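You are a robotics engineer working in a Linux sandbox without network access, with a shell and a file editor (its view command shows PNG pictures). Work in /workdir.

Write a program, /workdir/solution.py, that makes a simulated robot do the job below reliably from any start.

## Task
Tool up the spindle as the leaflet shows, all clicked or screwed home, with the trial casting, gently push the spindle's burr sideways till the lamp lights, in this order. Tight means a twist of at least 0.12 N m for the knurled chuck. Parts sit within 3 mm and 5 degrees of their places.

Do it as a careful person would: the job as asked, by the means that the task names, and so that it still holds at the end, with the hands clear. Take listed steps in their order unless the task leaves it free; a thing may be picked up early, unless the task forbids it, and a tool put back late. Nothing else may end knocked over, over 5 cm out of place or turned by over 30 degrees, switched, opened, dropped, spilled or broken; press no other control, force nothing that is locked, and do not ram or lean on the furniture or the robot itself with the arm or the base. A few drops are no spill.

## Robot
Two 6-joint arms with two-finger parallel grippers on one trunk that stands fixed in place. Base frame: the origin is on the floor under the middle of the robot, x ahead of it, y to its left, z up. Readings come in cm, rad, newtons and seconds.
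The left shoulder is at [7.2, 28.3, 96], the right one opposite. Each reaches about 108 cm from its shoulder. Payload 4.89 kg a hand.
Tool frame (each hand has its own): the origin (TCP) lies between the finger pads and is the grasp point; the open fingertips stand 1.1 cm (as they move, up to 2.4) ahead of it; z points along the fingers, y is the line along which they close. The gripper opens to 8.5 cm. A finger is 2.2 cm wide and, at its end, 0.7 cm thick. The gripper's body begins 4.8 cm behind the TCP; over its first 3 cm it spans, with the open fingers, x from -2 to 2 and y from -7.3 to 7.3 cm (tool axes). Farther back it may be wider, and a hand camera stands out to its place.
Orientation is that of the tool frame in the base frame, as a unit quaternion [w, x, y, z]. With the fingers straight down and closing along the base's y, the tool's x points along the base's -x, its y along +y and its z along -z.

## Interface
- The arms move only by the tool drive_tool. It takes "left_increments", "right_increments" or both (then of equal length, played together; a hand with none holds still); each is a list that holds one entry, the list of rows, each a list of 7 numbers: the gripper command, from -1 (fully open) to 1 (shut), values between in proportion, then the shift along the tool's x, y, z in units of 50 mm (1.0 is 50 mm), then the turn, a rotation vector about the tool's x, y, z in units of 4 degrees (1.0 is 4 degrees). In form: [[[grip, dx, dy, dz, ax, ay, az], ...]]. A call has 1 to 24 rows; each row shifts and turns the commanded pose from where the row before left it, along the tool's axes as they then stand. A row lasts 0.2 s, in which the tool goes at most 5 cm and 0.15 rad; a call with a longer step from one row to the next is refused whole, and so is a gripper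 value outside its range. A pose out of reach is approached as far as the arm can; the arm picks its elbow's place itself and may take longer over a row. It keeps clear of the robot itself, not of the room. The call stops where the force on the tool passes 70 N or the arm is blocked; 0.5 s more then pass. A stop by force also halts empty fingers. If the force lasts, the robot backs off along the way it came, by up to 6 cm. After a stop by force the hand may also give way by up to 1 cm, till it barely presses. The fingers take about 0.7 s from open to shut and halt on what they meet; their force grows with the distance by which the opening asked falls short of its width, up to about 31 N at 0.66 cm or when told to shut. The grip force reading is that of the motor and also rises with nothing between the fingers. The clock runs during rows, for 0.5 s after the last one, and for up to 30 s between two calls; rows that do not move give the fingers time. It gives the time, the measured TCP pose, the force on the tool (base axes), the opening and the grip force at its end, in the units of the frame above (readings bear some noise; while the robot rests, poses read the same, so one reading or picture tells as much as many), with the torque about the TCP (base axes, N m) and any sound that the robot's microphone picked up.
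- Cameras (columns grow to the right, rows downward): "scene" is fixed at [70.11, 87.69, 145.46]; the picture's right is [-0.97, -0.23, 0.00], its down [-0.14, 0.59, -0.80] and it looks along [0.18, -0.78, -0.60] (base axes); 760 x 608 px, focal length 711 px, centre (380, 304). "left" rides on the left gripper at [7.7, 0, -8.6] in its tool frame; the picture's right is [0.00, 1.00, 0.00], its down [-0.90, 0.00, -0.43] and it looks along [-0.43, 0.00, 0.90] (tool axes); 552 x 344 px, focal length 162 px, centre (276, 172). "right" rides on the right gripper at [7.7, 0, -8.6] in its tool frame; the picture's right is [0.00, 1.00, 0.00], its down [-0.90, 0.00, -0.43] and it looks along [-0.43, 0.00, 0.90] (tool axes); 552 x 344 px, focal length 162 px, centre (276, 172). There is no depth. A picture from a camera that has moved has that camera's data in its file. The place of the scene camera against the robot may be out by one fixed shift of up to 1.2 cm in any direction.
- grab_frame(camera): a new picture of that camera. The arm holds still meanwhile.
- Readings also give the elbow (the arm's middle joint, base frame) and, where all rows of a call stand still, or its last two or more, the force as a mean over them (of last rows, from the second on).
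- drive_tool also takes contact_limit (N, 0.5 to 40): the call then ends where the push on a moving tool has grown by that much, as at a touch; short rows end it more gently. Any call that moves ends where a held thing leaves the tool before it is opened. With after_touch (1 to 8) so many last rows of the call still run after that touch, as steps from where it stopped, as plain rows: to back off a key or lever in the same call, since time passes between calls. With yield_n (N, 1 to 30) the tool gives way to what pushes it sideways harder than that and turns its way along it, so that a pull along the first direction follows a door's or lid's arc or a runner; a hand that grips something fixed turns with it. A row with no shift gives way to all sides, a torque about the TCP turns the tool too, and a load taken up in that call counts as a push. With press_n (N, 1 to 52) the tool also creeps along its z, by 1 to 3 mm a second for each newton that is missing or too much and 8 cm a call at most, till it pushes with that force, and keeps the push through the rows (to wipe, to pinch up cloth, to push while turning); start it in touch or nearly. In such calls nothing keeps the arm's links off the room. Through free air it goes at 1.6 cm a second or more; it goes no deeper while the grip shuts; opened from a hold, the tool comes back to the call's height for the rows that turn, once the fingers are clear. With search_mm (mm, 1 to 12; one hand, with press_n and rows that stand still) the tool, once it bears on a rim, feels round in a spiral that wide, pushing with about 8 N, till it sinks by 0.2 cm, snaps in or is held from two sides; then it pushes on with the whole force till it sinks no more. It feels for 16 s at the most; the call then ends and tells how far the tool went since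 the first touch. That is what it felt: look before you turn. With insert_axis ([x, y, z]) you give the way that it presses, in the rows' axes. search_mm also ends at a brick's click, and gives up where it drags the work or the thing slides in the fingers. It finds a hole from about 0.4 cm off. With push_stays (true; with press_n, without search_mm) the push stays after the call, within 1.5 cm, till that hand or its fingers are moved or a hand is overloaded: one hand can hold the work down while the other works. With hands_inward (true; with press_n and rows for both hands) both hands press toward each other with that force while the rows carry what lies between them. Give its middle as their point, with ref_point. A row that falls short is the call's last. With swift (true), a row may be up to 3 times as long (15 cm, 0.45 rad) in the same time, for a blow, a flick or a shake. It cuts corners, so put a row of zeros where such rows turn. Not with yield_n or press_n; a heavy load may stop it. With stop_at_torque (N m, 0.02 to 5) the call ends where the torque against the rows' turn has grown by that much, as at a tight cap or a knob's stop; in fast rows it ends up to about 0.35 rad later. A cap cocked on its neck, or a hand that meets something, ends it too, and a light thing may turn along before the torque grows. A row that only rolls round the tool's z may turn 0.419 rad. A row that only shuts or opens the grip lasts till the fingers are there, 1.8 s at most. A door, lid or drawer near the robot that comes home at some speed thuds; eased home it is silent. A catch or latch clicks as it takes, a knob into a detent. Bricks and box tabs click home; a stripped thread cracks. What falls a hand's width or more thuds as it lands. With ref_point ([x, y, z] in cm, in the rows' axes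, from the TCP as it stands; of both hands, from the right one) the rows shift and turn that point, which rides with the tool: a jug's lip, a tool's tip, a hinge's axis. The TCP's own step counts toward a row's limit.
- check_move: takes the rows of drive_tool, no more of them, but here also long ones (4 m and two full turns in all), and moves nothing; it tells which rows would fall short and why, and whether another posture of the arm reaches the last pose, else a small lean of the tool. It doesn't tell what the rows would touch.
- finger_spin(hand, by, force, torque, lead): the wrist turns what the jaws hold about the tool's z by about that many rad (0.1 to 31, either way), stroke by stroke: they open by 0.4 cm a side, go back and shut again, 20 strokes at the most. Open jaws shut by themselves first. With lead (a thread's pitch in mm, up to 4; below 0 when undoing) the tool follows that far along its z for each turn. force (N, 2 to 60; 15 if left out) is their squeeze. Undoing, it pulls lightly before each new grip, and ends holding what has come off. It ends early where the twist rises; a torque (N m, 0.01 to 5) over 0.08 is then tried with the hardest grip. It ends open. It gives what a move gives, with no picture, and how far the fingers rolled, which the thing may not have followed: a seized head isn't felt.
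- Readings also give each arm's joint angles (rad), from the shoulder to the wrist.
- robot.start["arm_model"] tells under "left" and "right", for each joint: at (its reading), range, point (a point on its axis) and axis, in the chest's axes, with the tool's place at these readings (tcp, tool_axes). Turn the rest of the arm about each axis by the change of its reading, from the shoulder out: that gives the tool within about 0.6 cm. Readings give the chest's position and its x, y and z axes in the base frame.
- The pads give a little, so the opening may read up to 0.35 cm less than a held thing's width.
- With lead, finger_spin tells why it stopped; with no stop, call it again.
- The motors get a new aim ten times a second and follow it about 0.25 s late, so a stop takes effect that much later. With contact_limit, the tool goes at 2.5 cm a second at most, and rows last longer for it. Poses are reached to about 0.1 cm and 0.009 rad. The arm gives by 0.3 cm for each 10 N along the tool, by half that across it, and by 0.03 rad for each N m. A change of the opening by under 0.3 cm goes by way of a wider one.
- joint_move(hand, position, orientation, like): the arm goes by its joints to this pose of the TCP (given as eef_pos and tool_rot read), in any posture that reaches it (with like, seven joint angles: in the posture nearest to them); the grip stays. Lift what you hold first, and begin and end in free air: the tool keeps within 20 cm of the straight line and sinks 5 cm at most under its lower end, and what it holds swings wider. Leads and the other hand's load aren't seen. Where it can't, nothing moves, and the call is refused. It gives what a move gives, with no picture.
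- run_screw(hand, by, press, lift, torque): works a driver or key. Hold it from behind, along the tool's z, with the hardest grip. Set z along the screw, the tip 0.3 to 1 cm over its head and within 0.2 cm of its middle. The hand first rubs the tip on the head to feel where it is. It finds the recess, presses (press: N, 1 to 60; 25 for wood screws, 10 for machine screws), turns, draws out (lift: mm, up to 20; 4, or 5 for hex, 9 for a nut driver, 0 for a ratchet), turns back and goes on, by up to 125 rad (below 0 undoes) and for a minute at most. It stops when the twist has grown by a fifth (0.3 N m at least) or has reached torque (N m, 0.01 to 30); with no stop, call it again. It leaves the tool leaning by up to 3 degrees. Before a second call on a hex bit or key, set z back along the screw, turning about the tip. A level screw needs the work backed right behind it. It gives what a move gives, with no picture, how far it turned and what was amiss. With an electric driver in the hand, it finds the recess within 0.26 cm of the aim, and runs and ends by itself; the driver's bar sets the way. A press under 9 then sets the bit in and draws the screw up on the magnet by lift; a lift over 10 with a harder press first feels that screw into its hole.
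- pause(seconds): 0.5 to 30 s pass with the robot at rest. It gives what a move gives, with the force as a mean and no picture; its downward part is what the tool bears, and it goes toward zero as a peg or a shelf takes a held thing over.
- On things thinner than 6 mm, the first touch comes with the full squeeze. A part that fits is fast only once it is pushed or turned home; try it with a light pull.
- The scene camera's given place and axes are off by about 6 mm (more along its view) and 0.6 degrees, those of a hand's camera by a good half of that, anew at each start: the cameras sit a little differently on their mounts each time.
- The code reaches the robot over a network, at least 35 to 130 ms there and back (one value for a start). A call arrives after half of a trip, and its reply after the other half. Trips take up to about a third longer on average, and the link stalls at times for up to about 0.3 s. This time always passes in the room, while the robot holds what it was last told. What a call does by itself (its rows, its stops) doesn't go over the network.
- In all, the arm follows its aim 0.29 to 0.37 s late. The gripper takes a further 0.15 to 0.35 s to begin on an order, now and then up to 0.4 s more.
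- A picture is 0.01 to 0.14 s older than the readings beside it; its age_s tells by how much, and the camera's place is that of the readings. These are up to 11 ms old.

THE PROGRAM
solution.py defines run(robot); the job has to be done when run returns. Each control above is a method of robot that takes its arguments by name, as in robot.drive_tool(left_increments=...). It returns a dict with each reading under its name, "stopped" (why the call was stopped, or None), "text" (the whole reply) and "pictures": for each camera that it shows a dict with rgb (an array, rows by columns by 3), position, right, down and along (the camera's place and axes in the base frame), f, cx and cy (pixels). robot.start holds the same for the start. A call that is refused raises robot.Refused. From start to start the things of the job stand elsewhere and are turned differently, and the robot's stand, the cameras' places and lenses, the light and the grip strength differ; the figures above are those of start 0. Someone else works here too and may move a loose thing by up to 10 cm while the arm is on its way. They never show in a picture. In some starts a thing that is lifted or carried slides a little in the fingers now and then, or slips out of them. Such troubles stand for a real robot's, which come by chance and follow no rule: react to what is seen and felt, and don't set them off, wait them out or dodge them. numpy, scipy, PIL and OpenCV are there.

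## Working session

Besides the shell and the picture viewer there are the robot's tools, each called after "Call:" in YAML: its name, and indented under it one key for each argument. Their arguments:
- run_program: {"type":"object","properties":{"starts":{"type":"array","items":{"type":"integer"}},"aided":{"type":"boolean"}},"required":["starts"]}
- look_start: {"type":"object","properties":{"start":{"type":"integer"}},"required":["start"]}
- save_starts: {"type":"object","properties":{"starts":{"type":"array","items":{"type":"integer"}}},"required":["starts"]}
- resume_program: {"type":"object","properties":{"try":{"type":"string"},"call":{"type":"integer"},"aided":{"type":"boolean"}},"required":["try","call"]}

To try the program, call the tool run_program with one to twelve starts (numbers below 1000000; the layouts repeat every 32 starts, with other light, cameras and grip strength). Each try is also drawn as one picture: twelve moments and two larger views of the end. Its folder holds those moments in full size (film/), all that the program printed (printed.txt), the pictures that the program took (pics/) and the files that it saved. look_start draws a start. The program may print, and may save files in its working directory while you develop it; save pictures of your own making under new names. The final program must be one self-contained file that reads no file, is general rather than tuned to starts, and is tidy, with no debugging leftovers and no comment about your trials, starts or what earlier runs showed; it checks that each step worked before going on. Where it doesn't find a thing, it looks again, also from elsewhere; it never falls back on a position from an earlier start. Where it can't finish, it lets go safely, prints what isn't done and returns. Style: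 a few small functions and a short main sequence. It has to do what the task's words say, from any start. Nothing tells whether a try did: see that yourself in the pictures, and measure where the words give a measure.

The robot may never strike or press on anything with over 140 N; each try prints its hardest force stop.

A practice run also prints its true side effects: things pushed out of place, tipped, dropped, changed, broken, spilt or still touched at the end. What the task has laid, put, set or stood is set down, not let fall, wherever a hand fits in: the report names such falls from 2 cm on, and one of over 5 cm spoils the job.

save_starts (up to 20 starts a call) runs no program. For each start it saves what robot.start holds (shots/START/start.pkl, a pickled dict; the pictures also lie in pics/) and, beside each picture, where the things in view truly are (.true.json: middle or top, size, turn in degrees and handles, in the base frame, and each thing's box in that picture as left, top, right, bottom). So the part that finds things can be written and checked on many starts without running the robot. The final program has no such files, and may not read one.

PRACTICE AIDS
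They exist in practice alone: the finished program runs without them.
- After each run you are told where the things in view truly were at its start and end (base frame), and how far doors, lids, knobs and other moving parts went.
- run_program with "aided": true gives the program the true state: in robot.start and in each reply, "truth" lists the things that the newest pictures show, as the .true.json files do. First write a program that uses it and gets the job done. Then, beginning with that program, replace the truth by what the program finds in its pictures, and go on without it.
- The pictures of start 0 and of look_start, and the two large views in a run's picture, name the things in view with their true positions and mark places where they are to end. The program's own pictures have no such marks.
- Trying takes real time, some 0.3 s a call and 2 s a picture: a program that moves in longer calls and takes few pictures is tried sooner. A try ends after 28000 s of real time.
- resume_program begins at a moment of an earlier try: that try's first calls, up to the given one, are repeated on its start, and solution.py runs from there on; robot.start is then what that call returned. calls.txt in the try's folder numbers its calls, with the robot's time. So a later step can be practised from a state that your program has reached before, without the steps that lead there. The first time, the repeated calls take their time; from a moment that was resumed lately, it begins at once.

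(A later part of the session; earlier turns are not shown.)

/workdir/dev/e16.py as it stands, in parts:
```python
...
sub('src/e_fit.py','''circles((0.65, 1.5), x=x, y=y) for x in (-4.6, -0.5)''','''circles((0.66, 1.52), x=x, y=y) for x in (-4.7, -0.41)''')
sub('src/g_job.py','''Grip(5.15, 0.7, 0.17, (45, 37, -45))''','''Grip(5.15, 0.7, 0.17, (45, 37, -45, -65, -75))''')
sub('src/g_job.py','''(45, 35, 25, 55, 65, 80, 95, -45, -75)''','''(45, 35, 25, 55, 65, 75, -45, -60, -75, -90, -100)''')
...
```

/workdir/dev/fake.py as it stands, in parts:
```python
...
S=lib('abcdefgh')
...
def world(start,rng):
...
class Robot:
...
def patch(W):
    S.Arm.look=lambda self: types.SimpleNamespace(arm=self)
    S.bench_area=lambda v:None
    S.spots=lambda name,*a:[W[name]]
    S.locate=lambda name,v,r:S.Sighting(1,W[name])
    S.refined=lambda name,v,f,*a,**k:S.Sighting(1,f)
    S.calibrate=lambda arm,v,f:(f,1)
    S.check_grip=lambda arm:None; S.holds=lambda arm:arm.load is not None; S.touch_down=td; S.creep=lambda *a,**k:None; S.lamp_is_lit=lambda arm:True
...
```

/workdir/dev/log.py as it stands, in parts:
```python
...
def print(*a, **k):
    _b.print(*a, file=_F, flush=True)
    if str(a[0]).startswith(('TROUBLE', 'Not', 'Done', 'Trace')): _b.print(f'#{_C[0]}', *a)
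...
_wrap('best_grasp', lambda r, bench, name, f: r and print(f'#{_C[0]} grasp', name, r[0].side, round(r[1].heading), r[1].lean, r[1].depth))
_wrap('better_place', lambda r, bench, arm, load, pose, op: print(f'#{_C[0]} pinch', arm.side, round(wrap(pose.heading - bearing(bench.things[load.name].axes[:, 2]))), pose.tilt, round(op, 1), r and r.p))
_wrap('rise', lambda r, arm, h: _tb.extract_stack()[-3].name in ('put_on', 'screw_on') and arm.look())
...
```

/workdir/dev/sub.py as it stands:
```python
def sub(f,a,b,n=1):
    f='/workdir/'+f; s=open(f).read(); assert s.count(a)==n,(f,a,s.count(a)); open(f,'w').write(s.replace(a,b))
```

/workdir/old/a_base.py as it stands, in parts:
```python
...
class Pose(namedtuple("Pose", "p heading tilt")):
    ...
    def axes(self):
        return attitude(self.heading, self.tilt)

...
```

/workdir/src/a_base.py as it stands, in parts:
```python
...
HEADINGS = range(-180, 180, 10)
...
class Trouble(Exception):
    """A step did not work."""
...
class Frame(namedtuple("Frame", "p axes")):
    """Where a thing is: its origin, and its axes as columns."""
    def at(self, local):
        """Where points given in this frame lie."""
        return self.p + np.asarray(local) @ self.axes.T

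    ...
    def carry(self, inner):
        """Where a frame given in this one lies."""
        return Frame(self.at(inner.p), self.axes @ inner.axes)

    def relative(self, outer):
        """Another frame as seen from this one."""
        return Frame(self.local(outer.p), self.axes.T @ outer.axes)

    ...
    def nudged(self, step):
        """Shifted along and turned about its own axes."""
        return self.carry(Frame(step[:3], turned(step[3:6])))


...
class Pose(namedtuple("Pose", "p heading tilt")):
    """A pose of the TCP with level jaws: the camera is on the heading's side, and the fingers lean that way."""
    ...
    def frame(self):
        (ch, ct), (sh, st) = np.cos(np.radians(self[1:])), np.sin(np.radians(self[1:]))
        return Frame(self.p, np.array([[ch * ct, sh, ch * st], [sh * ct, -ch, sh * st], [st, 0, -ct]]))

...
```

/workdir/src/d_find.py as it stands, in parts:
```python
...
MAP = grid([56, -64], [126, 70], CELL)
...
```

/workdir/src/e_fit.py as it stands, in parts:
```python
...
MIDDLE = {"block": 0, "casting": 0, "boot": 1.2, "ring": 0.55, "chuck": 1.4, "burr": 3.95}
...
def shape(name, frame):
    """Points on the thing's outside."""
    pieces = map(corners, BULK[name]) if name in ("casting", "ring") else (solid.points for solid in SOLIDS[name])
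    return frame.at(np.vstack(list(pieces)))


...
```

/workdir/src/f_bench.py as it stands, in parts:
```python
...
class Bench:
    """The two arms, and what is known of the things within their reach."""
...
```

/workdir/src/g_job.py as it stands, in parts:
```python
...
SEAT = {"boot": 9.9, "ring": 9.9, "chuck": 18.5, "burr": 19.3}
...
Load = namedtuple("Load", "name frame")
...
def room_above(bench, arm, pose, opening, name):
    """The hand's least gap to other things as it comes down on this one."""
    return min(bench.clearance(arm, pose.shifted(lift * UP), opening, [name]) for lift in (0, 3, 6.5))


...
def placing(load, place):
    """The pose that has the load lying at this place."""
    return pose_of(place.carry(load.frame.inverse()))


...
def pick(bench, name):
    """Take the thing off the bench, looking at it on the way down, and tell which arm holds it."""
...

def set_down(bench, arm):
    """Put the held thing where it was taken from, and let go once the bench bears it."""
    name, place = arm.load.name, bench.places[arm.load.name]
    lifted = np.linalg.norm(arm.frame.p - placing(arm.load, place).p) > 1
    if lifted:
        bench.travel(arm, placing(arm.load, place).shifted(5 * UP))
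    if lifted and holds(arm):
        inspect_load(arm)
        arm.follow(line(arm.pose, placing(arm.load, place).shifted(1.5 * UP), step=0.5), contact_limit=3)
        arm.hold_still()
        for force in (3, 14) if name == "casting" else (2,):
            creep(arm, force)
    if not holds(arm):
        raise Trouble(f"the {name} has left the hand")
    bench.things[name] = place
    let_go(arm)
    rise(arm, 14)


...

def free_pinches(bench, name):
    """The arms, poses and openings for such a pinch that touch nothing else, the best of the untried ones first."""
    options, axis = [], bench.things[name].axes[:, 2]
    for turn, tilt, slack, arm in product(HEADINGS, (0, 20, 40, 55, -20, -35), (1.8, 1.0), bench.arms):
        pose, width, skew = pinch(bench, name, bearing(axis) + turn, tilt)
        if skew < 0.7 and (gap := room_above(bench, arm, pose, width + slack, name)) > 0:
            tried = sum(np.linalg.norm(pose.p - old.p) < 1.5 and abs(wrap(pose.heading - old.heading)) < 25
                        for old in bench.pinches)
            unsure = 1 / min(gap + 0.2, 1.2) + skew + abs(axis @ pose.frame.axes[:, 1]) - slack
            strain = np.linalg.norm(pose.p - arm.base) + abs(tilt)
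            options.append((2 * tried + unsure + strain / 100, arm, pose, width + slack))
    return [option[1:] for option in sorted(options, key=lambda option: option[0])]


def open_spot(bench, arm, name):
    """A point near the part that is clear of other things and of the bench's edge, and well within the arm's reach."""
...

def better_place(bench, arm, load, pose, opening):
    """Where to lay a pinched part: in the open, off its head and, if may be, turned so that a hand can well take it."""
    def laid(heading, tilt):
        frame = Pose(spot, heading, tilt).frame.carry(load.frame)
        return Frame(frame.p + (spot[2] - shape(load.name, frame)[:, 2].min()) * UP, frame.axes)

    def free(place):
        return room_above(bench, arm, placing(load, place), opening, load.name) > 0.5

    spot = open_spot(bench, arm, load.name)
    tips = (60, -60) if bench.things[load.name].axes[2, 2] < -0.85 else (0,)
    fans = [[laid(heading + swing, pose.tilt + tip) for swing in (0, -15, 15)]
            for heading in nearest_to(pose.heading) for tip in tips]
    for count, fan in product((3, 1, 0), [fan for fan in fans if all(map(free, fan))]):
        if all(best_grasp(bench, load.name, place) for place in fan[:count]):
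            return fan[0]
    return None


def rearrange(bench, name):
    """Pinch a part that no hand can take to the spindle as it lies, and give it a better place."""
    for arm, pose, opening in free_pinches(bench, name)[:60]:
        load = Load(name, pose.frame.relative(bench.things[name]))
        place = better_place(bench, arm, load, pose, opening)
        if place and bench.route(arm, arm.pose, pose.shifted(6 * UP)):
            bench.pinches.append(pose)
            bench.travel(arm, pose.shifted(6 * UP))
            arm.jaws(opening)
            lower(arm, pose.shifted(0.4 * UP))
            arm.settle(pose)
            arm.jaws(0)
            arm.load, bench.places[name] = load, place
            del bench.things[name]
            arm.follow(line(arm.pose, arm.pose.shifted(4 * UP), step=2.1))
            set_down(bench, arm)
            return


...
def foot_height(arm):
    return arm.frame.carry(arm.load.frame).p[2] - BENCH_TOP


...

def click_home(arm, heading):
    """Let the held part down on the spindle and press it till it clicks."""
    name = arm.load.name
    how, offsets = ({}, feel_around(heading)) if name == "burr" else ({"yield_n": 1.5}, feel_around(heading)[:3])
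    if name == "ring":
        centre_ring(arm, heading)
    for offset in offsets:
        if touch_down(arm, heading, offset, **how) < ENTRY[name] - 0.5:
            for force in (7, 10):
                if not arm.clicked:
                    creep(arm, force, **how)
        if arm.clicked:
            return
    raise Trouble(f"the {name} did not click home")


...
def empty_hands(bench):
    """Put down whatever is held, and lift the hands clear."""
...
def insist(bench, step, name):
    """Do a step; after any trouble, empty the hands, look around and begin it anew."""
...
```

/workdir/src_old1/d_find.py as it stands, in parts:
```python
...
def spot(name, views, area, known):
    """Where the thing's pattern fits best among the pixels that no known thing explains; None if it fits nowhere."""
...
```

```bash
cd /workdir; awk '/grasp ring/{c++} c==1' runs/064_start3/log.txt | cut -c1-210 | head -62; echo; f=$(grep -l "grasp ring" runs/05[0-6]*/log.txt | head -1); echo $f; awk '/grasp ring/{c++} /grasp chuck/{c=9} c==1' $f | cut -c1-210 | tail -12
```

```text
#90 grasp ring right 20 45 2
  #92 t551.0 r drive2 conta=8 p[ 78.25 -22.98  82.4 ] h20 t45 F[-0.6 -1.1 -0.3] w7.0  
  #94 fit ring share 0.86 err [-0.04  0.02  0.05] tilt est 0.0 true 180
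  #95 t554.6 r drive7 conta=4 p[ 78.2  -23.15  79.39] h20 t45 F[0.5 0.4 1.2] w7.59  
  #96 fit ring share 0.64 err [-0.05 -0.    0.05] tilt est 0.0 true 180
  #97 t556.5 r drive5 conta=4 p[ 78.29 -23.14  76.91] h20 t45 F[ 0.3  0.1 -0.1] w7.59  
  #98 fit ring share 0.57 err [-0.04 -0.02  0.05] tilt est 0.0 true 180
  #101 t560.8 r drive2  p[ 78.04 -23.34  80.36] h20 t45 F[-0.3 -0.2 -0.2] w5.78 foot [ -1.3  -21.16   4.09] 
  #102 look: held ring true-spindle [ -1.3 -21.1   4.6] tilt 180 in tool [-0.75 -0.    1.74]
  #102 fit ring share 0.47 err [-0.03 -0.04  0.04] tilt est 0.0 true 180
  #102 fit ring share 0.47 err [-0.23 -0.01  0.46] tilt est 23.1 true 180
  #103 t566.5 r drive24  p[ 79.58  -4.1  100.25] h48 t45 F[-0.6 -0.1 -1. ] w5.78 foot [ 0.1  -1.66 23.98] 
  #104 t567.6 r drive2  p[ 79.63  -2.42 100.25] h50 t45 F[ 0.3 -1.3 -0.9] w5.78 foot [ 0.14  0.04 23.98] 
  #105 t569.3 r drive2 conta=8 p[79.64 -2.42 98.26] h50 t45 F[-0.3  0.  -0.6] w5.78 foot [ 0.16  0.04 21.99] 
  #106 look: held ring true-spindle [ 0.1  0.1 22.5] tilt 180 in tool [-0.76  0.02  1.73]
  #107 t572.9 r drive14 conta=4 p[79.44 -2.44 91.27] h50 t45 F[ 0.4 -0.2 -1. ] w5.78 foot [-0.04  0.02 15.  ] 
  #108 t573.8 r joint0  p[80.12 -1.75 91.24] h50 t45 F[ 0.5  0.1 -0.2] w5.78 foot [ 0.64  0.71 14.97] 
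  #109 t576.5 r drive10 press=2 p[80.35 -1.37 91.24] h50 t45 F[ 0.5 -0.5  0.1] w5.78 foot [ 0.87  1.09 14.97] 
  #110 t579.2 r drive10 press=2 p[80.53 -1.18 91.21] h50 t45 F[-0.6 -1.   0. ] w5.78 foot [ 1.04  1.27 14.94] 
  #111 t581.9 r drive10 press=2 p[80.58 -1.18 91.22] h50 t45 F[-3.5 -1.7 -0.2] w5.78 foot [ 1.09  1.27 14.95] 
  #112 t583.1 r joint0  p[78.87 -3.17 91.23] h50 t45 F[-0.1  0.7 -0.4] w5.78 foot [-0.61 -0.72 14.96] 
  #113 t585.8 r drive10 press=2 p[78.58 -3.56 91.32] h50 t45 F[ 0.8  0.  -0.1] w5.78 foot [-0.9  -1.11 15.05] 
  #114 t588.5 r drive10 press=2 p[78.42 -3.79 91.25] h50 t45 F[ 2.4  1.  -0.1] w5.78 foot [-1.06 -1.33 14.98] 
  #115 t591.2 r drive10 press=2 p[78.42 -3.75 91.2 ] h50 t45 F[ 0.2  0.2 -0.3] w5.78 foot [-1.07 -1.3  14.93] 
  #116 t592.2 r joint0  p[79.51 -2.48 91.31] h50 t45 F[ 0.4  0.  -0.5] w5.78 foot [ 0.03 -0.03 15.04] 
  #117 t593.1 r joint0  p[79.51 -2.49 90.83] h50 t45 F[-0.2 -0.7 -0.3] w5.78 foot [ 0.03 -0.04 14.56] 
  #118 t595.8 r drive10 press=4 yield=1.5 p[79.53 -2.48 89.19] h50 t45 F[-0.1  0.  -1.4] w5.78 foot [ 0.05 -0.03 12.92] 
  #119 t598.5 r drive10 press=4 yield=1.5 p[79.52 -2.45 87.51] h50 t45 F[-0.1  0.1 -1. ] w5.78 foot [ 0.04  0.01 11.24] 
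  #120 t601.3 r drive10 press=4 yield=1.5 p[79.52 -2.51 86.23] h50 t45 F[ 0.9 -0.8 -0.7] w5.78 foot [ 0.04 -0.06  9.96] 
  #121 t604.0 r drive10 press=4 yield=1.5 p[79.52 -2.51 86.18] h50 t45 F[-0.4 -0.5  4.1] w5.78 foot [ 0.04 -0.05  9.91] 
  #122 t606.7 r drive10 press=7 yield=1.5 p[79.53 -2.53 86.17] h50 t45 F[ 0.1 -0.6  6.9] w5.78 foot [ 0.05 -0.07  9.9 ] 
  #123 t609.4 r drive10 press=10 yield=1.5 p[79.53 -2.53 86.17] h50 t45 F[ 0.1 -0.4  9.6] w5.78 foot [ 0.06 -0.07  9.9 ] 
  #124 t611.3 r drive6 press=4 p[79.51 -2.51 87.5 ] h50 t45 F[-0.5  0.2  0.1] w5.78 foot [ 0.03 -0.06 11.23] 
  #125 t613.2 r drive6 press=4 p[79.53 -2.5  88.49] h50 t45 F[-0.1 -0.8 -0.4] w5.78 foot [ 0.05 -0.05 12.22] 
  #126 t615.1 r drive6 press=4 p[79.55 -2.53 89.53] h50 t45 F[ 0.6 -0.7 -0.8] w5.78 foot [ 0.07 -0.08 13.26] 
  #127 t617.0 r drive6 press=4 p[79.54 -2.5  90.59] h50 t45 F[0.8 0.6 0. ] w5.78 foot [ 0.06 -0.05 14.32] 
  #128 t619.0 r drive6 press=4 p[79.52 -2.48 91.54] h50 t45 F[ 0.5  1.1 -0.8] w5.78 foot [ 0.04 -0.03 15.27] 
  #129 t619.9 r joint0  p[79.67 -2.3  91.21] h50 t45 F[-0.2 -0.9 -0.2] w5.78 foot [ 0.19  0.15 14.94] 
  #130 t620.8 r joint0  p[79.69 -2.29 90.9 ] h50 t45 F[ 0.6  0.  -0.6] w5.78 foot [ 0.21  0.16 14.63] 
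  #131 t623.5 r drive10 press=4 yield=1.5 p[79.69 -2.28 89.16] h50 t45 F[-0.8 -0.2 -0.5] w5.78 foot [ 0.21  0.17 12.89] 
  #132 t626.2 r drive10 press=4 yield=1.5 p[79.65 -2.32 87.75] h50 t45 F[-1.5 -0.6  2.7] w5.78 foot [ 0.17  0.13 11.48] 
  #133 t629.0 r drive10 press=4 yield=1.5 p[79.6  -2.43 87.16] h50 t45 F[ 0.8  0.6 -0.2] w5.78 foot [ 0.12  0.02 10.89] 
  #134 t631.7 r drive10 press=4 yield=1.5 p[79.56 -2.47 86.61] h50 t45 F[-0.7 -2.9  4.6] w5.78 foot [ 0.08 -0.02 10.34] 
  #135 t634.4 r drive10 press=4 yield=1.5 p[79.55 -2.48 86.56] h50 t45 F[ 0.8 -0.6  4.5] w5.78 foot [ 0.07 -0.02 10.29] 
  #136 t637.1 r drive10 press=7 yield=1.5 p[79.56 -2.5  86.17] h50 t45 F[ 0.1 -0.1  4.5] w5.78 foot [ 0.08 -0.04  9.9 ] 
  #137 t639.8 r drive10 press=7 yield=1.5 p[79.56 -2.5  86.17] h50 t45 F[ 1.1 -0.4  7.2] w5.78 foot [ 0.08 -0.03  9.9 ] 
  #138 t642.5 r drive10 press=10 yield=1.5 p[79.56 -2.5  86.17] h50 t45 F[ 0.3 -1.5  9.7] w5.78 foot [ 0.08 -0.03  9.9 ] 
  #139 t644.4 r drive6 press=4 p[79.55 -2.49 87.59] h50 t45 F[-0.2  0.2 -0.4] w5.78 foot [ 0.07 -0.03 11.32] 
  #140 t646.3 r drive6 press=4 p[79.55 -2.49 88.62] h50 t45 F[ 0.1 -0.2 -0.1] w5.78 foot [ 0.07 -0.03 12.35] 
  #141 t648.2 r drive6 press=4 p[79.57 -2.45 89.66] h50 t45 F[ 0.1  0.1 -0.3] w5.78 foot [ 0.09  0.01 13.39] 
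  #142 t650.1 r drive6 press=4 p[79.58 -2.46 90.58] h50 t45 F[ 0.   0.7 -0.1] w5.78 foot [ 0.1  -0.   14.31] 
  #143 t652.1 r drive6 press=4 p[79.58 -2.46 91.63] h50 t45 F[ 0.5 -0.1  1.3] w5.78 foot [ 0.1  -0.   15.36] 
  #144 t653.0 r joint0  p[79.42 -2.22 91.24] h50 t45 F[-0.4  0.4 -0.7] w5.78 foot [-0.06  0.24 14.97] 
  #145 t653.9 r joint0  p[79.46 -2.26 90.82] h50 t45 F[-0.2  0.   0.3] w5.78 foot [-0.02  0.2  14.55] 
  #146 t656.6 r drive10 press=4 yield=1.5 p[79.47 -2.25 89.21] h50 t45 F[0.1 0.3 0.4] w5.78 foot [-0.01  0.21 12.94] 
  #147 t659.3 r drive10 press=4 yield=1.5 p[79.48 -2.28 87.85] h50 t45 F[ 2.4 -0.9  4.2] w5.78 foot [ 0.01  0.17 11.58] 
  #148 t662.0 r drive10 press=4 yield=1.5 p[79.55 -2.38 87.64] h50 t45 F[ 2.7 -2.8  0.5] w5.78 foot [ 0.07  0.07 11.37] 
  #149 t664.7 r drive10 press=4 yield=1.5 p[79.55 -2.46 87.09] h50 t45 F[ 0.2 -1.2 -0.7] w5.78 foot [ 0.07 -0.01 10.82] 
  #150 t667.4 r drive10 press=4 yield=1.5 p[79.56 -2.49 86.19] h50 t45 F[0.7 0.2 3.7] w5.78 foot [ 0.08 -0.02  9.92] 
  #151 t670.1 r drive10 press=4 yield=1.5 p[79.56 -2.49 86.18] h50 t45 F[-0.3  0.2  4. ] w5.78 foot [ 0.08 -0.02  9.91] 
  #152 t672.8 r drive10 press=7 yield=1.5 p[79.56 -2.49 86.18] h50 t45 F[-1.3 -0.4  6.8] w5.78 foot [ 0.08 -0.02  9.91] 
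  #153 t675.5 r drive10 press=10 yield=1.5 p[79.56 -2.49 86.18] h50 t45 F[-0.5 -0.4  9.5] w5.78 foot [ 0.08 -0.02  9.91] 

runs/053_start9/log.txt
```

```bash
cd /workdir; cat dev/show.py; grep -h "left the tool" runs/0[0-5]*/log.txt | wc -l; for f in runs/0[0-5]*/log.txt; do awk -v f=$f '/ grasp /{p=$3} /left the tool/ && !/TROUBLE/{print p}' $f; done | sort | uniq -c
```

```text
from off import *
run=sys.argv[1]; ims=[]
for n in sys.argv[2:]:
    f=glob.glob(f'/workdir/runs/{run}/pics/{int(n):03d}_*.png')[0]; im=np.array(Image.open(f).convert('RGB')); j=json.load(open(f[:-4]+'.json'))
    cv2.putText(im,f"{n} {np.round(j['position'],1)} {np.round(j['along'],2)}",(4,16),0,0.5,(255,255,0),1); ims.append(im)
sheet(ims,3)
47
      5 boot
      5 burr
     13 casting
      6 chuck
      1 ring
```

```bash
cd /workdir; cp -r src src_old9; cat dev/mk2.py; python3 - <<'E'
import sys; sys.path.insert(0,'dev')
from sub import sub
f='src/g_job.py'
sub(f,'def free_pinches(bench, name):','def free_pinches(bench, name, tilts):')
sub(f,'product(HEADINGS, (0, 20, 40, 55, -20, -35), (1.8, 1.0), bench.arms)','product(HEADINGS, tilts, (1.8, 1.0), bench.arms)')
sub(f,'def better_place(bench, arm, load, pose, opening):','def better_place(bench, arm, load, pose, opening, tips):')
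sub(f,'''    tips = (60, -60) if bench.things[load.name].axes[2, 2] < -0.85 else (0,)
''','')
sub(f,'''def rearrange(bench, name):
    """Pinch a part that no hand can take to the spindle as it lies, and give it a better place."""
    for arm, pose, opening in free_pinches(bench, name)[:60]:
        load = Load(name, pose.frame.relative(bench.things[name]))
        place = better_place(bench, arm, load, pose, opening)
''','''def rearrange(bench, name, tilts=(0, 20, 40, 55, -20, -35), tip=60):
    """Pinch a part that no hand can take to the spindle as it lies, and give it a better place."""
    tips = (tip, -tip) if bench.things[name].axes[2, 2] < -0.85 else (0,)
    for arm, pose, opening in free_pinches(bench, name, tilts)[:60]:
        load = Load(name, pose.frame.relative(bench.things[name]))
        place = better_place(bench, arm, load, pose, opening, tips)
''')
sub(f,'''            set_down(bench, arm)
            return

''','''            set_down(bench, arm)
            return


def turn_ring_over(bench, arm):
    """Put the held ring down and tip it onto its other face."""
    set_down(bench, arm)
    bench.things["ring"] = bench.things["ring"].nudged([0, 0, 2 * MIDDLE["ring"], np.pi, 0, 0])
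    rearrange(bench, "ring", tilts=(-35,), tip=110)

''')
sub(f,'''"""Let the held part down on the spindle and press it till it clicks."""''','''"""Let the held part down on the spindle and press it, and tell whether it clicked."""''')
sub(f,'''        if arm.clicked:
            return
    raise Trouble(f"the {name} did not click home")
''','''        if arm.clicked:
            return True
    return False
''')
sub(f,'''    else:
        click_home(arm, heading)
        bench.last_click = arm, arm.load, arm.pose
''','''    elif click_home(arm, heading):
        bench.last_click = arm, arm.load, arm.pose
    else:
        # The ring also goes down to its seat the wrong way up, but then it does not click.
        if name == "ring" and foot_height(arm) < SEAT[name] + 0.2:
            turn_ring_over(bench, arm)
        raise Trouble(f"the {name} did not click home")
''')
E
sed -n 275,283p runs/064_start3/calls.txt; wc -l runs/064_start3/calls.txt
```

```text
"mk2.py RUN SCRIPT loose...: like mk.py, for runs without the hook"
from plain import *
import base64,zlib,pickle
run,script=sys.argv[1:3]; loose=sys.argv[3:]
S=lib('abcdefg'); b,views,nums=rebuild(S,run)
ls=lambda f:[np.asarray(x).tolist() for x in f]
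places={'casting':ls(b.things['casting'])}
for n in('boot','ring','chuck','burr'):
    if n not in loose: b.things[n]=S.standing(b.things['spindle'].at(S.SEAT[n]*S.UP))
st=dict(area=np.packbits(b.area).tobytes(),shape=b.area.shape,things={n:ls(f) for n,f in b.things.items()},loose=loose,places=places,
    arms={a.side:dict(mount=a.mount.tolist(),colour=a.bench_colour.tolist(),spindle=ls(a.spindle)) for a in b.arms})
s0=pickle.load(open('/workdir/shots/0/start.pkl','rb'))
st['model']={s:{'point':np.asarray(s0['arm_model'][s]['point']).tolist()} for s in('left','right')}
code=''.join(open(f).read() for f in sorted(glob.glob('/workdir/src/*.py')))+open('/workdir/dev/log.py').read()
code+=f"\nimport base64,zlib\n_ST=_pk.loads(zlib.decompress(base64.b64decode({base64.b64encode(zlib.compress(pickle.dumps(st)))!r})))\n"+'''
def _run(robot):
    robot.start.setdefault('arm_model',_ST['model']); b=Bench(robot); F=lambda f:Frame(np.array(f[0]),np.array(f[1]))
    b.area=np.unpackbits(np.frombuffer(_ST['area'],np.uint8))[:np.prod(_ST['shape'])].reshape(_ST['shape'])>0
    b.things={n:F(f) for n,f in _ST['things'].items()}; b.loose=_ST['loose']; b.places={n:F(f) for n,f in _ST['places'].items()}
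    for a in b.arms:
        q=_ST['arms'][a.side]; a.mount,a.bench_colour,a.spindle=np.array(q['mount']),np.array(q['colour']),F(q['spindle'])
    _S[0]=b.things['spindle'].p; go(b)
'''+open('/workdir/dev/'+script).read()
open('/workdir/solution.py','w').write(code); print({n:np.round(f[0],1) for n,f in st['things'].items()})
275 539.5 s drive_tool
276 542.2 s drive_tool
277 543.9 s drive_tool
278 546.4 s drive_tool
279 546.5 s grab_frame
280 549.5 s drive_tool
281 551.0 s drive_tool
282 552.3 s drive_tool
283 552.4 s grab_frame
1078 runs/064_start3/calls.txt
```

```bash
cd /workdir/dev; cat mk.py | head -24; cat > t42.py <<'E'
from fake import *
np.set_printoptions(precision=2,suppress=True)
for start in (3,0,5,12,20,27):
    W=world(start,np.random.default_rng(start)); patch(W); rob=Robot(start,W); G=[]; import fake; fake.G=G
    b=S.Bench(rob); b.things=dict(W); b.area=(S.MAP[...,0]>63)&(S.MAP[...,0]<122)&(np.abs(S.MAP[...,1])<58)
    for a in b.arms: a.spindle=W['spindle']
    arm=S.pick(b,'ring'); t=time.time(); S.turn_ring_over(b,arm)
    print(start,round(time.time()-t,1),W['ring'].p,b.things['ring'].p,b.things['ring'].axes[:,2],b.pinches,[a.pose for a in b.arms][0],flush=True)
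E
python3 t42.py | sed 's/np.float64//g'
```

```text
"mk.py RUN CALL SCRIPT: solution.py = src + log + bench state rebuilt from the run + script (defines go(bench))"
from looks import *
import base64,zlib
def state(run,call):
    S=lib('abcdefg'); L=looks(S,run)
    arms={s:[l for l in L if l['side']==s and l['call']<=call][-1] for s in('left','right')}
    V=[l['view']() for l in L[:4]]; area=S.bench_area(V); known={}
    for n in('spindle','casting','leaflet'): known[n]=S.spots(n,V,area,known)[0]
    known['spindle']=sp=S.Frame(*arms['left']['spindle']); known['block']=S.standing(sp.p+[11.5,-29,0],90)
    T={}
    for l in L:
        if l['call']<=call: T.update(l['truth'])
    loose=[]
    for n in('boot','ring','chuck','burr','casting'):
        t=T[N[n]]; on=t['centre'][2]>80 and np.linalg.norm(np.array(t['centre'][:2])-sp.p[:2])<1
        known[n]=S.standing(sp.at(S.SEAT[n]*S.UP)) if on else S.standing([*t['centre'][:2],74],t['yaw'])
        if not on: loose.append(n)
    ls=lambda f:[np.asarray(x).tolist() for x in f]
    return dict(area=np.packbits(area).tobytes(),shape=area.shape,things={n:ls(f) for n,f in known.items()},loose=loose,
        arms={s:dict(mount=l['mount'].tolist(),colour=l['colour'].tolist(),spindle=ls(l['spindle'])) for s,l in arms.items()})
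if __name__=='__main__':
    run,call,script=sys.argv[1],int(sys.argv[2]),sys.argv[3]
    st=state('/workdir/runs/'+run,call); s0=pickle.load(open('/workdir/shots/0/start.pkl','rb'))
    st['model']={s:{'point':np.asarray(s0['arm_model'][s]['point']).tolist()} for s in('left','right')}
3 21.0 [ 87.  -45.6  74. ] [ 87.  -45.6  75.1] [-0.  0. -1.] [] Pose(p=array([ 86.42, -45.7 ,  88.  ]), heading=(10.000000000000005), tilt=(45.00000000000003))
0 20.3 [ 72.8 -14.9  74. ] [ 72.8 -14.9  75.1] [ 0.  0. -1.] [] Pose(p=array([ 72.29, -15.19,  88.  ]), heading=(29.999999999999996), tilt=(44.999999999999986))
5 3.2 [92.2  5.1 74. ] [92.2  5.1 75.1] [-0. -0. -1.] [] Pose(p=array([91.88,  5.1 , 88.  ]), heading=(0.0), tilt=(37.000000000000014))
12 21.6 [ 75.  -25.5  74. ] [ 75.  -25.5  75.1] [-0. -0. -1.] [] Pose(p=array([ 74.45, -25.7 ,  88.  ]), heading=(19.999999999999986), tilt=(45.0))
20 17.9 [ 82.8 -22.1  74. ] [ 82.8 -22.1  75.1] [-0. -0. -1.] [] Pose(p=array([ 82.25, -22.3 ,  88.  ]), heading=(20.000000000000018), tilt=(45.00000000000002))
27 6.2 [93.3  0.7 74. ] [93.3  0.7 75.1] [ 0. -0. -1.] [] Pose(p=array([92.85,  0.32, 88.  ]), heading=(40.00000000000001), tilt=(45.0))
```

```bash
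cd /workdir/dev; cat > t43.py <<'E'
from fake import *
np.set_printoptions(precision=2,suppress=True)
for start in (3,5,27):
    W=world(start,np.random.default_rng(start)); patch(W); rob=Robot(start,W); G=[]; import fake; fake.G=G
    b=S.Bench(rob); b.things=dict(W); b.area=(S.MAP[...,0]>63)&(S.MAP[...,0]<122)&(np.abs(S.MAP[...,1])<58)
    for a in b.arms: a.spindle=W['spindle']
    b.things['ring']=b.things['ring'].nudged([0,0,1.1,np.pi,0,0])
    for tilt in(-35,-40,-45,-50):
        P=S.free_pinches(b,'ring',(tilt,)); print(start,tilt,len(P),end=' ')
        if not P: print(); continue
        arm,pose,op=P[0]; load=S.Load('ring',pose.frame.relative(b.things['ring'])); spot=S.open_spot(b,arm,'ring'); print(pose.p-W['ring'].p,load.frame.at(0.55*S.UP),spot)
        for tip in(100,105,110,115):
            out=[]
            for h in S.HEADINGS:
                fr=S.Pose(spot,h,tilt+tip).frame.carry(load.frame); fr=S.Frame(fr.p+(spot[2]-S.shape('ring',fr)[:,2].min())*S.UP,fr.axes)
                out.append(S.room_above(b,arm,S.placing(load,fr),op,'ring'))
            print('   ',tip,round(max(out),2),sum(o>0.5 for o in out),round(S.placing(load,fr).p[2],2))
E
python3 t43.py | sed 's/np.float64//g'
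```

```text
3 -35 44 [-0.72  0.18  2.38] [ 0.44 -0.    1.93] [ 83.14 -41.    74.  ]
    100 1.41 6 77.32
    105 0.25 0 77.14
    110 -0.93 0 76.94
    115 -1.0 0 76.72
3 -40 36 [-0.81  0.2   2.35] [ 0.52 -0.    1.92] [ 83.14 -41.    74.  ]
    100 2.49 15 77.41
    105 1.33 6 77.24
    110 0.14 0 77.04
    115 -1.0 0 76.81
3 -45 34 [-0.88 -0.25  2.31] [ 0.59 -0.    1.89] [ 83.14 -41.    74.  ]
    100 3.09 19 77.5
    105 2.41 14 77.33
    110 1.22 6 77.13
    115 0.01 0 76.91
3 -50 34 [-0.97  0.24  2.25] [ 0.66 -0.    1.85] [ 83.14 -41.    74.  ]
    100 3.13 22 77.59
    105 3.07 18 77.42
    110 2.3 14 77.22
    115 1.09 6 77.0
5 -35 10 [-0.45 -0.6   2.38] [0.44 0.   1.93] [78.41 -6.47 74.  ]
    100 0.9 1 77.32
    105 0.14 0 77.14
    110 -0.93 0 76.94
    115 -1.0 0 76.72
5 -40 10 [-0.5  -0.67  2.35] [0.52 0.   1.92] [76.61 -3.9  74.  ]
    100 2.49 6 77.41
    105 1.33 2 77.24
    110 -1.0 0 77.04
    115 -1.0 0 76.81
5 -45 12 [-0.55 -0.73  2.31] [ 0.59 -0.    1.89] [76.61 -3.9  74.  ]
    100 3.2 9 77.5
    105 2.41 6 77.33
    110 1.22 2 77.13
    115 -1.0 0 76.91
5 -50 14 [0.12 0.99 2.25] [ 0.66 -0.    1.85] [76.61 -3.9  74.  ]
    100 3.7 9 77.59
    105 3.14 9 77.42
    110 2.3 6 77.22
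    115 1.09 2 77.0
27 -35 18 [-0.69 -0.29  2.38] [0.44 0.   1.93] [77.71 -8.3  74.  ]
    100 0.68 1 77.32
    105 -0.73 0 77.14
    110 -1.0 0 76.94
    115 -1.0 0 76.72
27 -40 12 [-0.77 -0.33  2.35] [ 0.52 -0.    1.92] [77.71 -8.3  74.  ]
    100 2.19 6 77.41
    105 0.6 1 77.24
    110 -0.74 0 77.04
    115 -1.0 0 76.81
27 -45 9 [-0.85 -0.36  2.31] [0.59 0.   1.89] [77.71 -8.3  74.  ]
    100 2.34 8 77.5
    105 2.17 6 77.33
    110 0.49 0 77.13
    115 -0.75 0 76.91
27 -50 8 [-0.92 -0.39  2.25] [ 0.66 -0.    1.85] [77.71 -8.3  74.  ]
    100 3.01 18 77.59
    105 2.29 8 77.42
    110 2.15 4 77.22
    115 0.36 0 77.0
```

```bash
cd /workdir; sed -i 's/tilts=(-35,), tip=110/tilts=(-45, -50), tip=110/' src/g_job.py; sed -i "s/lambda r, bench, arm, load, pose, op: print/lambda r, bench, arm, load, pose, op, tips: print/" dev/log.py; cd dev; python3 t42.py | sed 's/np.float64//g' | cut -c1-260
cat > x20.py <<'E'
ATTEMPTS = 2
def go(b):
    try: insist(b, put_on, 'ring'); print('Done ring')
    except Trouble as e: print('Not done', e)
    empty_hands(b)
E
python3 mk.py 064_start3 90 x20.py
```

```text
3 0.8 [ 87.  -45.6  74. ] [ 83.14 -39.56  76.68] [0.   0.94 0.34] [Pose(p=array([ 86.12, -45.85,  76.31]), heading=(196.0), tilt=-45)] Pose(p=array([ 83.14, -41.  ,  88.  ]), heading=(90.00000000000001), tilt=(64.99999999999999))
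0 0.8 [ 72.8 -14.9  74. ] [ 76.9  -17.4   76.68] [-0.32  0.88  0.34] [Pose(p=array([ 71.99, -15.33,  76.31]), heading=(-152.0), tilt=-45)] Pose(p=array([ 77.4 , -18.76,  88.  ]), heading=(109.99999999999997), tilt=(65.0))
5 6.1 [92.2  5.1 74. ] [77.52 -2.81 76.68] [0.6  0.72 0.34] [Pose(p=array([92.32,  6.09, 76.25]), heading=(-277.0), tilt=-50)] Pose(p=array([ 48., -50., 112.]), heading=(179.99999999999997), tilt=(6.95547393800058e-16))
12 1.0 [ 75.  -25.5  74. ] [ 77.75 -32.12  76.68] [-0.16 -0.93  0.34] [Pose(p=array([ 74.11, -25.72,  76.31]), heading=(-166.0), tilt=-45)] Pose(p=array([ 78. , -30.7,  88. ]), heading=(-100.0), tilt=(65.00000000000001))
20 18.6 [ 82.8 -22.1  74. ] [ 82.55 -20.7   76.68] [-0.16  0.93  0.34] [Pose(p=array([ 81.8 , -22.1 ,  76.25]), heading=(-179.99999999999997), tilt=-50)] Pose(p=array([ 82.8, -22.1,  88. ]), heading=(100.00000000000001), tilt=(59.99999999999999))
27 5.8 [93.3  0.7 74. ] [93.3  0.7 75.1] [ 0. -0. -1.] [] Pose(p=array([92.85,  0.32, 88.  ]), heading=(40.00000000000001), tilt=(45.0))
['ring', 'chuck', 'burr', 'casting'] {'spindle': array([80., -2., 74.]), 'casting': array([86.5, 23.7, 74. ]), 'leaflet': array([112. ,  22.5,  74. ]), 'block': array([ 91.5, -31. ,  74. ]), 'boot': array([80. , -2. , 83.9]), 'ring': array([ 78.8, -23. ,  74. ]), 'chuck': array([107. , -32.9,  74. ]), 'burr': array([ 84.6, -16.3,  74. ])}
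```

Call:
resume_program:
  try: "064_start3"
  call: 279
  aided: true

```text
start 3: the program ran to its end; ended at 851 s after 155 calls; force stops 0; side effects: none; picture: runs/065_start3/film.png
truly, at the start (base frame, cm): rubber boot middle [73.7, -36.8, 75.6], turned 129.0 degrees; clamp ring middle [87.0, -45.6, 74.5], turned -104.0 degrees; knurled chuck middle [107.0, -32.9, 75.6], turned 116.0 degrees; round burr middle [84.6, -16.3, 76.4], turned -100.0 degrees; trial casting middle [86.5, 23.7, 76.3], turned 26.0 degrees; test spindle middle [80.0, -2.0, 79.4], turned -90.0 degrees; test spindle nose middle [80.0, -2.0, 88.5], turned to 0.0 degrees (shut -4.0, open 4.0); test spindle gimbal middle [80.0, -2.0, 84.6], turned to 0.0 degrees (shut -4.0, open 4.0)
truly, at the end (base frame, cm): rubber boot middle [80.0, -2.0, 85.5], turned 162.0 degrees; clamp ring middle [80.0, -2.0, 84.5], turned -164.0 degrees; knurled chuck middle [107.0, -32.9, 75.6], turned 116.0 degrees; round burr middle [84.6, -16.3, 76.4], turned -100.0 degrees; trial casting middle [86.5, 23.7, 76.3], turned 26.0 degrees; test spindle middle [80.0, -2.0, 79.4], turned -90.0 degrees; test spindle nose middle [80.0, -2.0, 88.5], turned to -0.0 degrees (shut -4.0, open 4.0); leaflet middle [111.5, 22.0, 87.3], turned -95.0 degrees
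truly, parts that move: test spindle nose turns from -4 (shut) to 4 (open) degrees: 0 at the start, -0.2 to 0.3 on the way, -0 at the end; test spindle gimbal turns from -4 (shut) to 4 (open) degrees: 0 at the start, -0.3 to 0.3 on the way, -0 at the end
#90 TROUBLE the ring did not click home
#149 Done ring
```

```bash
cd /workdir; grep -n -A22 pinch runs/065_start3/log.txt | cut -c1-170 | head -30; tail -8 runs/065_start3/log.txt | cut -c1-230; cat src/*.py > solution.py; awk 'length>120' solution.py; python3 -m pyflakes solution.py 2>&1 | head; cd dev; python3 fake.py 0 5
```

```text
74:#71 pinch right -30 -45 7.5 [ 78.29 -21.64  76.68]
75-  #74 t702.8 r drive2 conta=8 p[ 77.95 -23.27  82.18] h-162 t-45 F[-0.4  0.8 -0.2] w7.66  
76-  #76 t707.5 r drive11 conta=4 p[ 77.93 -23.18  76.8 ] h-161 t-45 F[ 0.4 -0.4  0.1] w7.56  
77-  #79 t711.5 r drive2  p[ 77.81 -23.38  80.25] h-162 t-45 F[ 0.2 -0.6 -0.5] w5.76 foot [ -1.25 -21.13   5.04] 
78-  #80 t716.6 r drive22  p[ 78.89 -22.98  80.29] h110 t65 F[ 0.6 -0.3 -0.7] w5.76 foot [ -1.53 -19.65   5.84] 
79-  #81 t718.2 r drive2 conta=8 p[ 78.75 -22.95  82.08] h110 t65 F[-1.   0.1 -0.2] w5.76 foot [ -1.67 -19.63   7.62] 
80-  #82 look: held ring true-spindle [ -1.9 -19.1   7.8] tilt 70 in tool [0.59 0.02 1.89]
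81-  #82 fit ring share 0.29 err [-0.08  0.1   0.01] tilt est 70.3 true 70
82-  #82 fit ring share 0.45 err [ 0.22 -0.61  0.49] tilt est 78.4 true 70
83-  #83 t720.5 r drive7 conta=3 p[ 78.83 -23.19  78.67] h110 t65 F[-0.5  0.  -0.4] w5.76 foot [ -1.65 -19.75   4.22] 
84-  #84 t721.4 r drive1  p[ 78.83 -23.19  78.69] h110 t65 F[-0.1  0.  -0.7] w5.76 foot [ -1.65 -19.75   4.24] 
85-  #85 t724.1 r drive10 press=2 p[ 78.86 -23.18  78.04] h110 t65 F[ 0.1 -0.3 -0.7] w5.76 foot [ -1.62 -19.74   3.59] 
86-  #86 t726.9 r drive10 press=2 p[ 78.85 -23.16  77.51] h110 t65 F[ 0.3 -0.3  0.5] w5.76 foot [ -1.63 -19.72   3.06] 
87-  #87 t729.6 r drive10 press=2 p[ 78.88 -23.16  77.19] h110 t65 F[-1.   0.7  2.5] w5.76 foot [ -1.6  -19.72   2.75] 
88-  #88 t732.3 r drive10 press=2 p[ 78.88 -23.16  77.2 ] h110 t65 F[ 0.3 -0.1  0.1] w5.76 foot [ -1.6  -19.72   2.75] 
89-TROUBLE the ring did not click home
90-locate casting 0.74 [86.54 23.69 74.  ] [0. 0. 1.] true [86.5, 23.7, 76.3] 0
91-locate ring 0.98 [ 78.83 -23.09  74.  ] [0. 0. 1.] true [78.9, -23.1, 74.5] 0
92-locate chuck 0.86 [106.9  -32.81  74.  ] [0. 0. 1.] true [107.0, -32.9, 75.6] 0
93-locate burr 0.68 [ 84.45 -16.23  74.  ] [0. 0. 1.] true [84.6, -16.3, 76.4] 0
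94-#115 grasp ring right 20 45 2
95-  #119 t792.5 r drive2 conta=8 p[ 78.24 -23.3   82.45] h20 t45 F[ 0.2 -1.  -0.2] w0.02  
96-  #121 fit ring share 0.82 err [-0.03 -0.02  0.05] tilt est 0.0 true 0
  #141 t830.5 r drive10 press=2 p[78.59 -3.65 91.29] h50 t45 F[ 1.   2.  -0.8] w5.74 foot [-0.95 -1.19 15.  ] 
  #142 t831.5 r joint0  p[79.62 -2.45 91.33] h50 t45 F[ 0.   0.  -0.1] w5.74 foot [ 0.02 -0.07 15.04] 
  #143 t832.4 r joint0  p[79.63 -2.39 90.84] h50 t45 F[ 0.   0.6 -0.6] w5.74 foot [ 0.03 -0.01 14.55] 
  #144 t835.1 r drive10 press=4 yield=1.5 p[79.65 -2.4  89.21] h50 t45 F[ 0.2  0.3 -0.2] w5.74 foot [ 0.05 -0.02 12.92] 
  #145 t837.8 r drive10 press=4 yield=1.5 p[79.67 -2.36 87.53] h50 t45 F[-0.9 -0.5  0. ] w5.74 foot [ 0.07  0.02 11.24] 
  #146 t840.5 r drive10 press=4 yield=1.5 p[79.64 -2.43 86.73] h50 t45 F[ 0.8 -0.6  3. ] w5.74 foot [ 0.04 -0.04 10.44] heard: snap
  #149 look: [('rubber boot', [80.0, -2.0, 85.5], 0), ('clamp ring', [80.0, -2.0, 84.5], 0), ('test spindle', [80.0, -2.0, 79.4], 0), ('test spindle nose', [80.0, -2.0, 88.5], None)] [-0.0, -0.0]
Done ring
python3.13: No module named pyflakes
0 940 2.8 ['boot r20/45/2', 'ring r30/45/2', 'chuck l-30/45/2', 'burr l10/10/2', 'casting l263/0/2'] ok
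5 1020 3.4 ['boot r30/45/2', 'ring r0/37/2', 'chuck r0/45/2', 'burr l-40/10/2', 'casting l40/0/2'] ok
```

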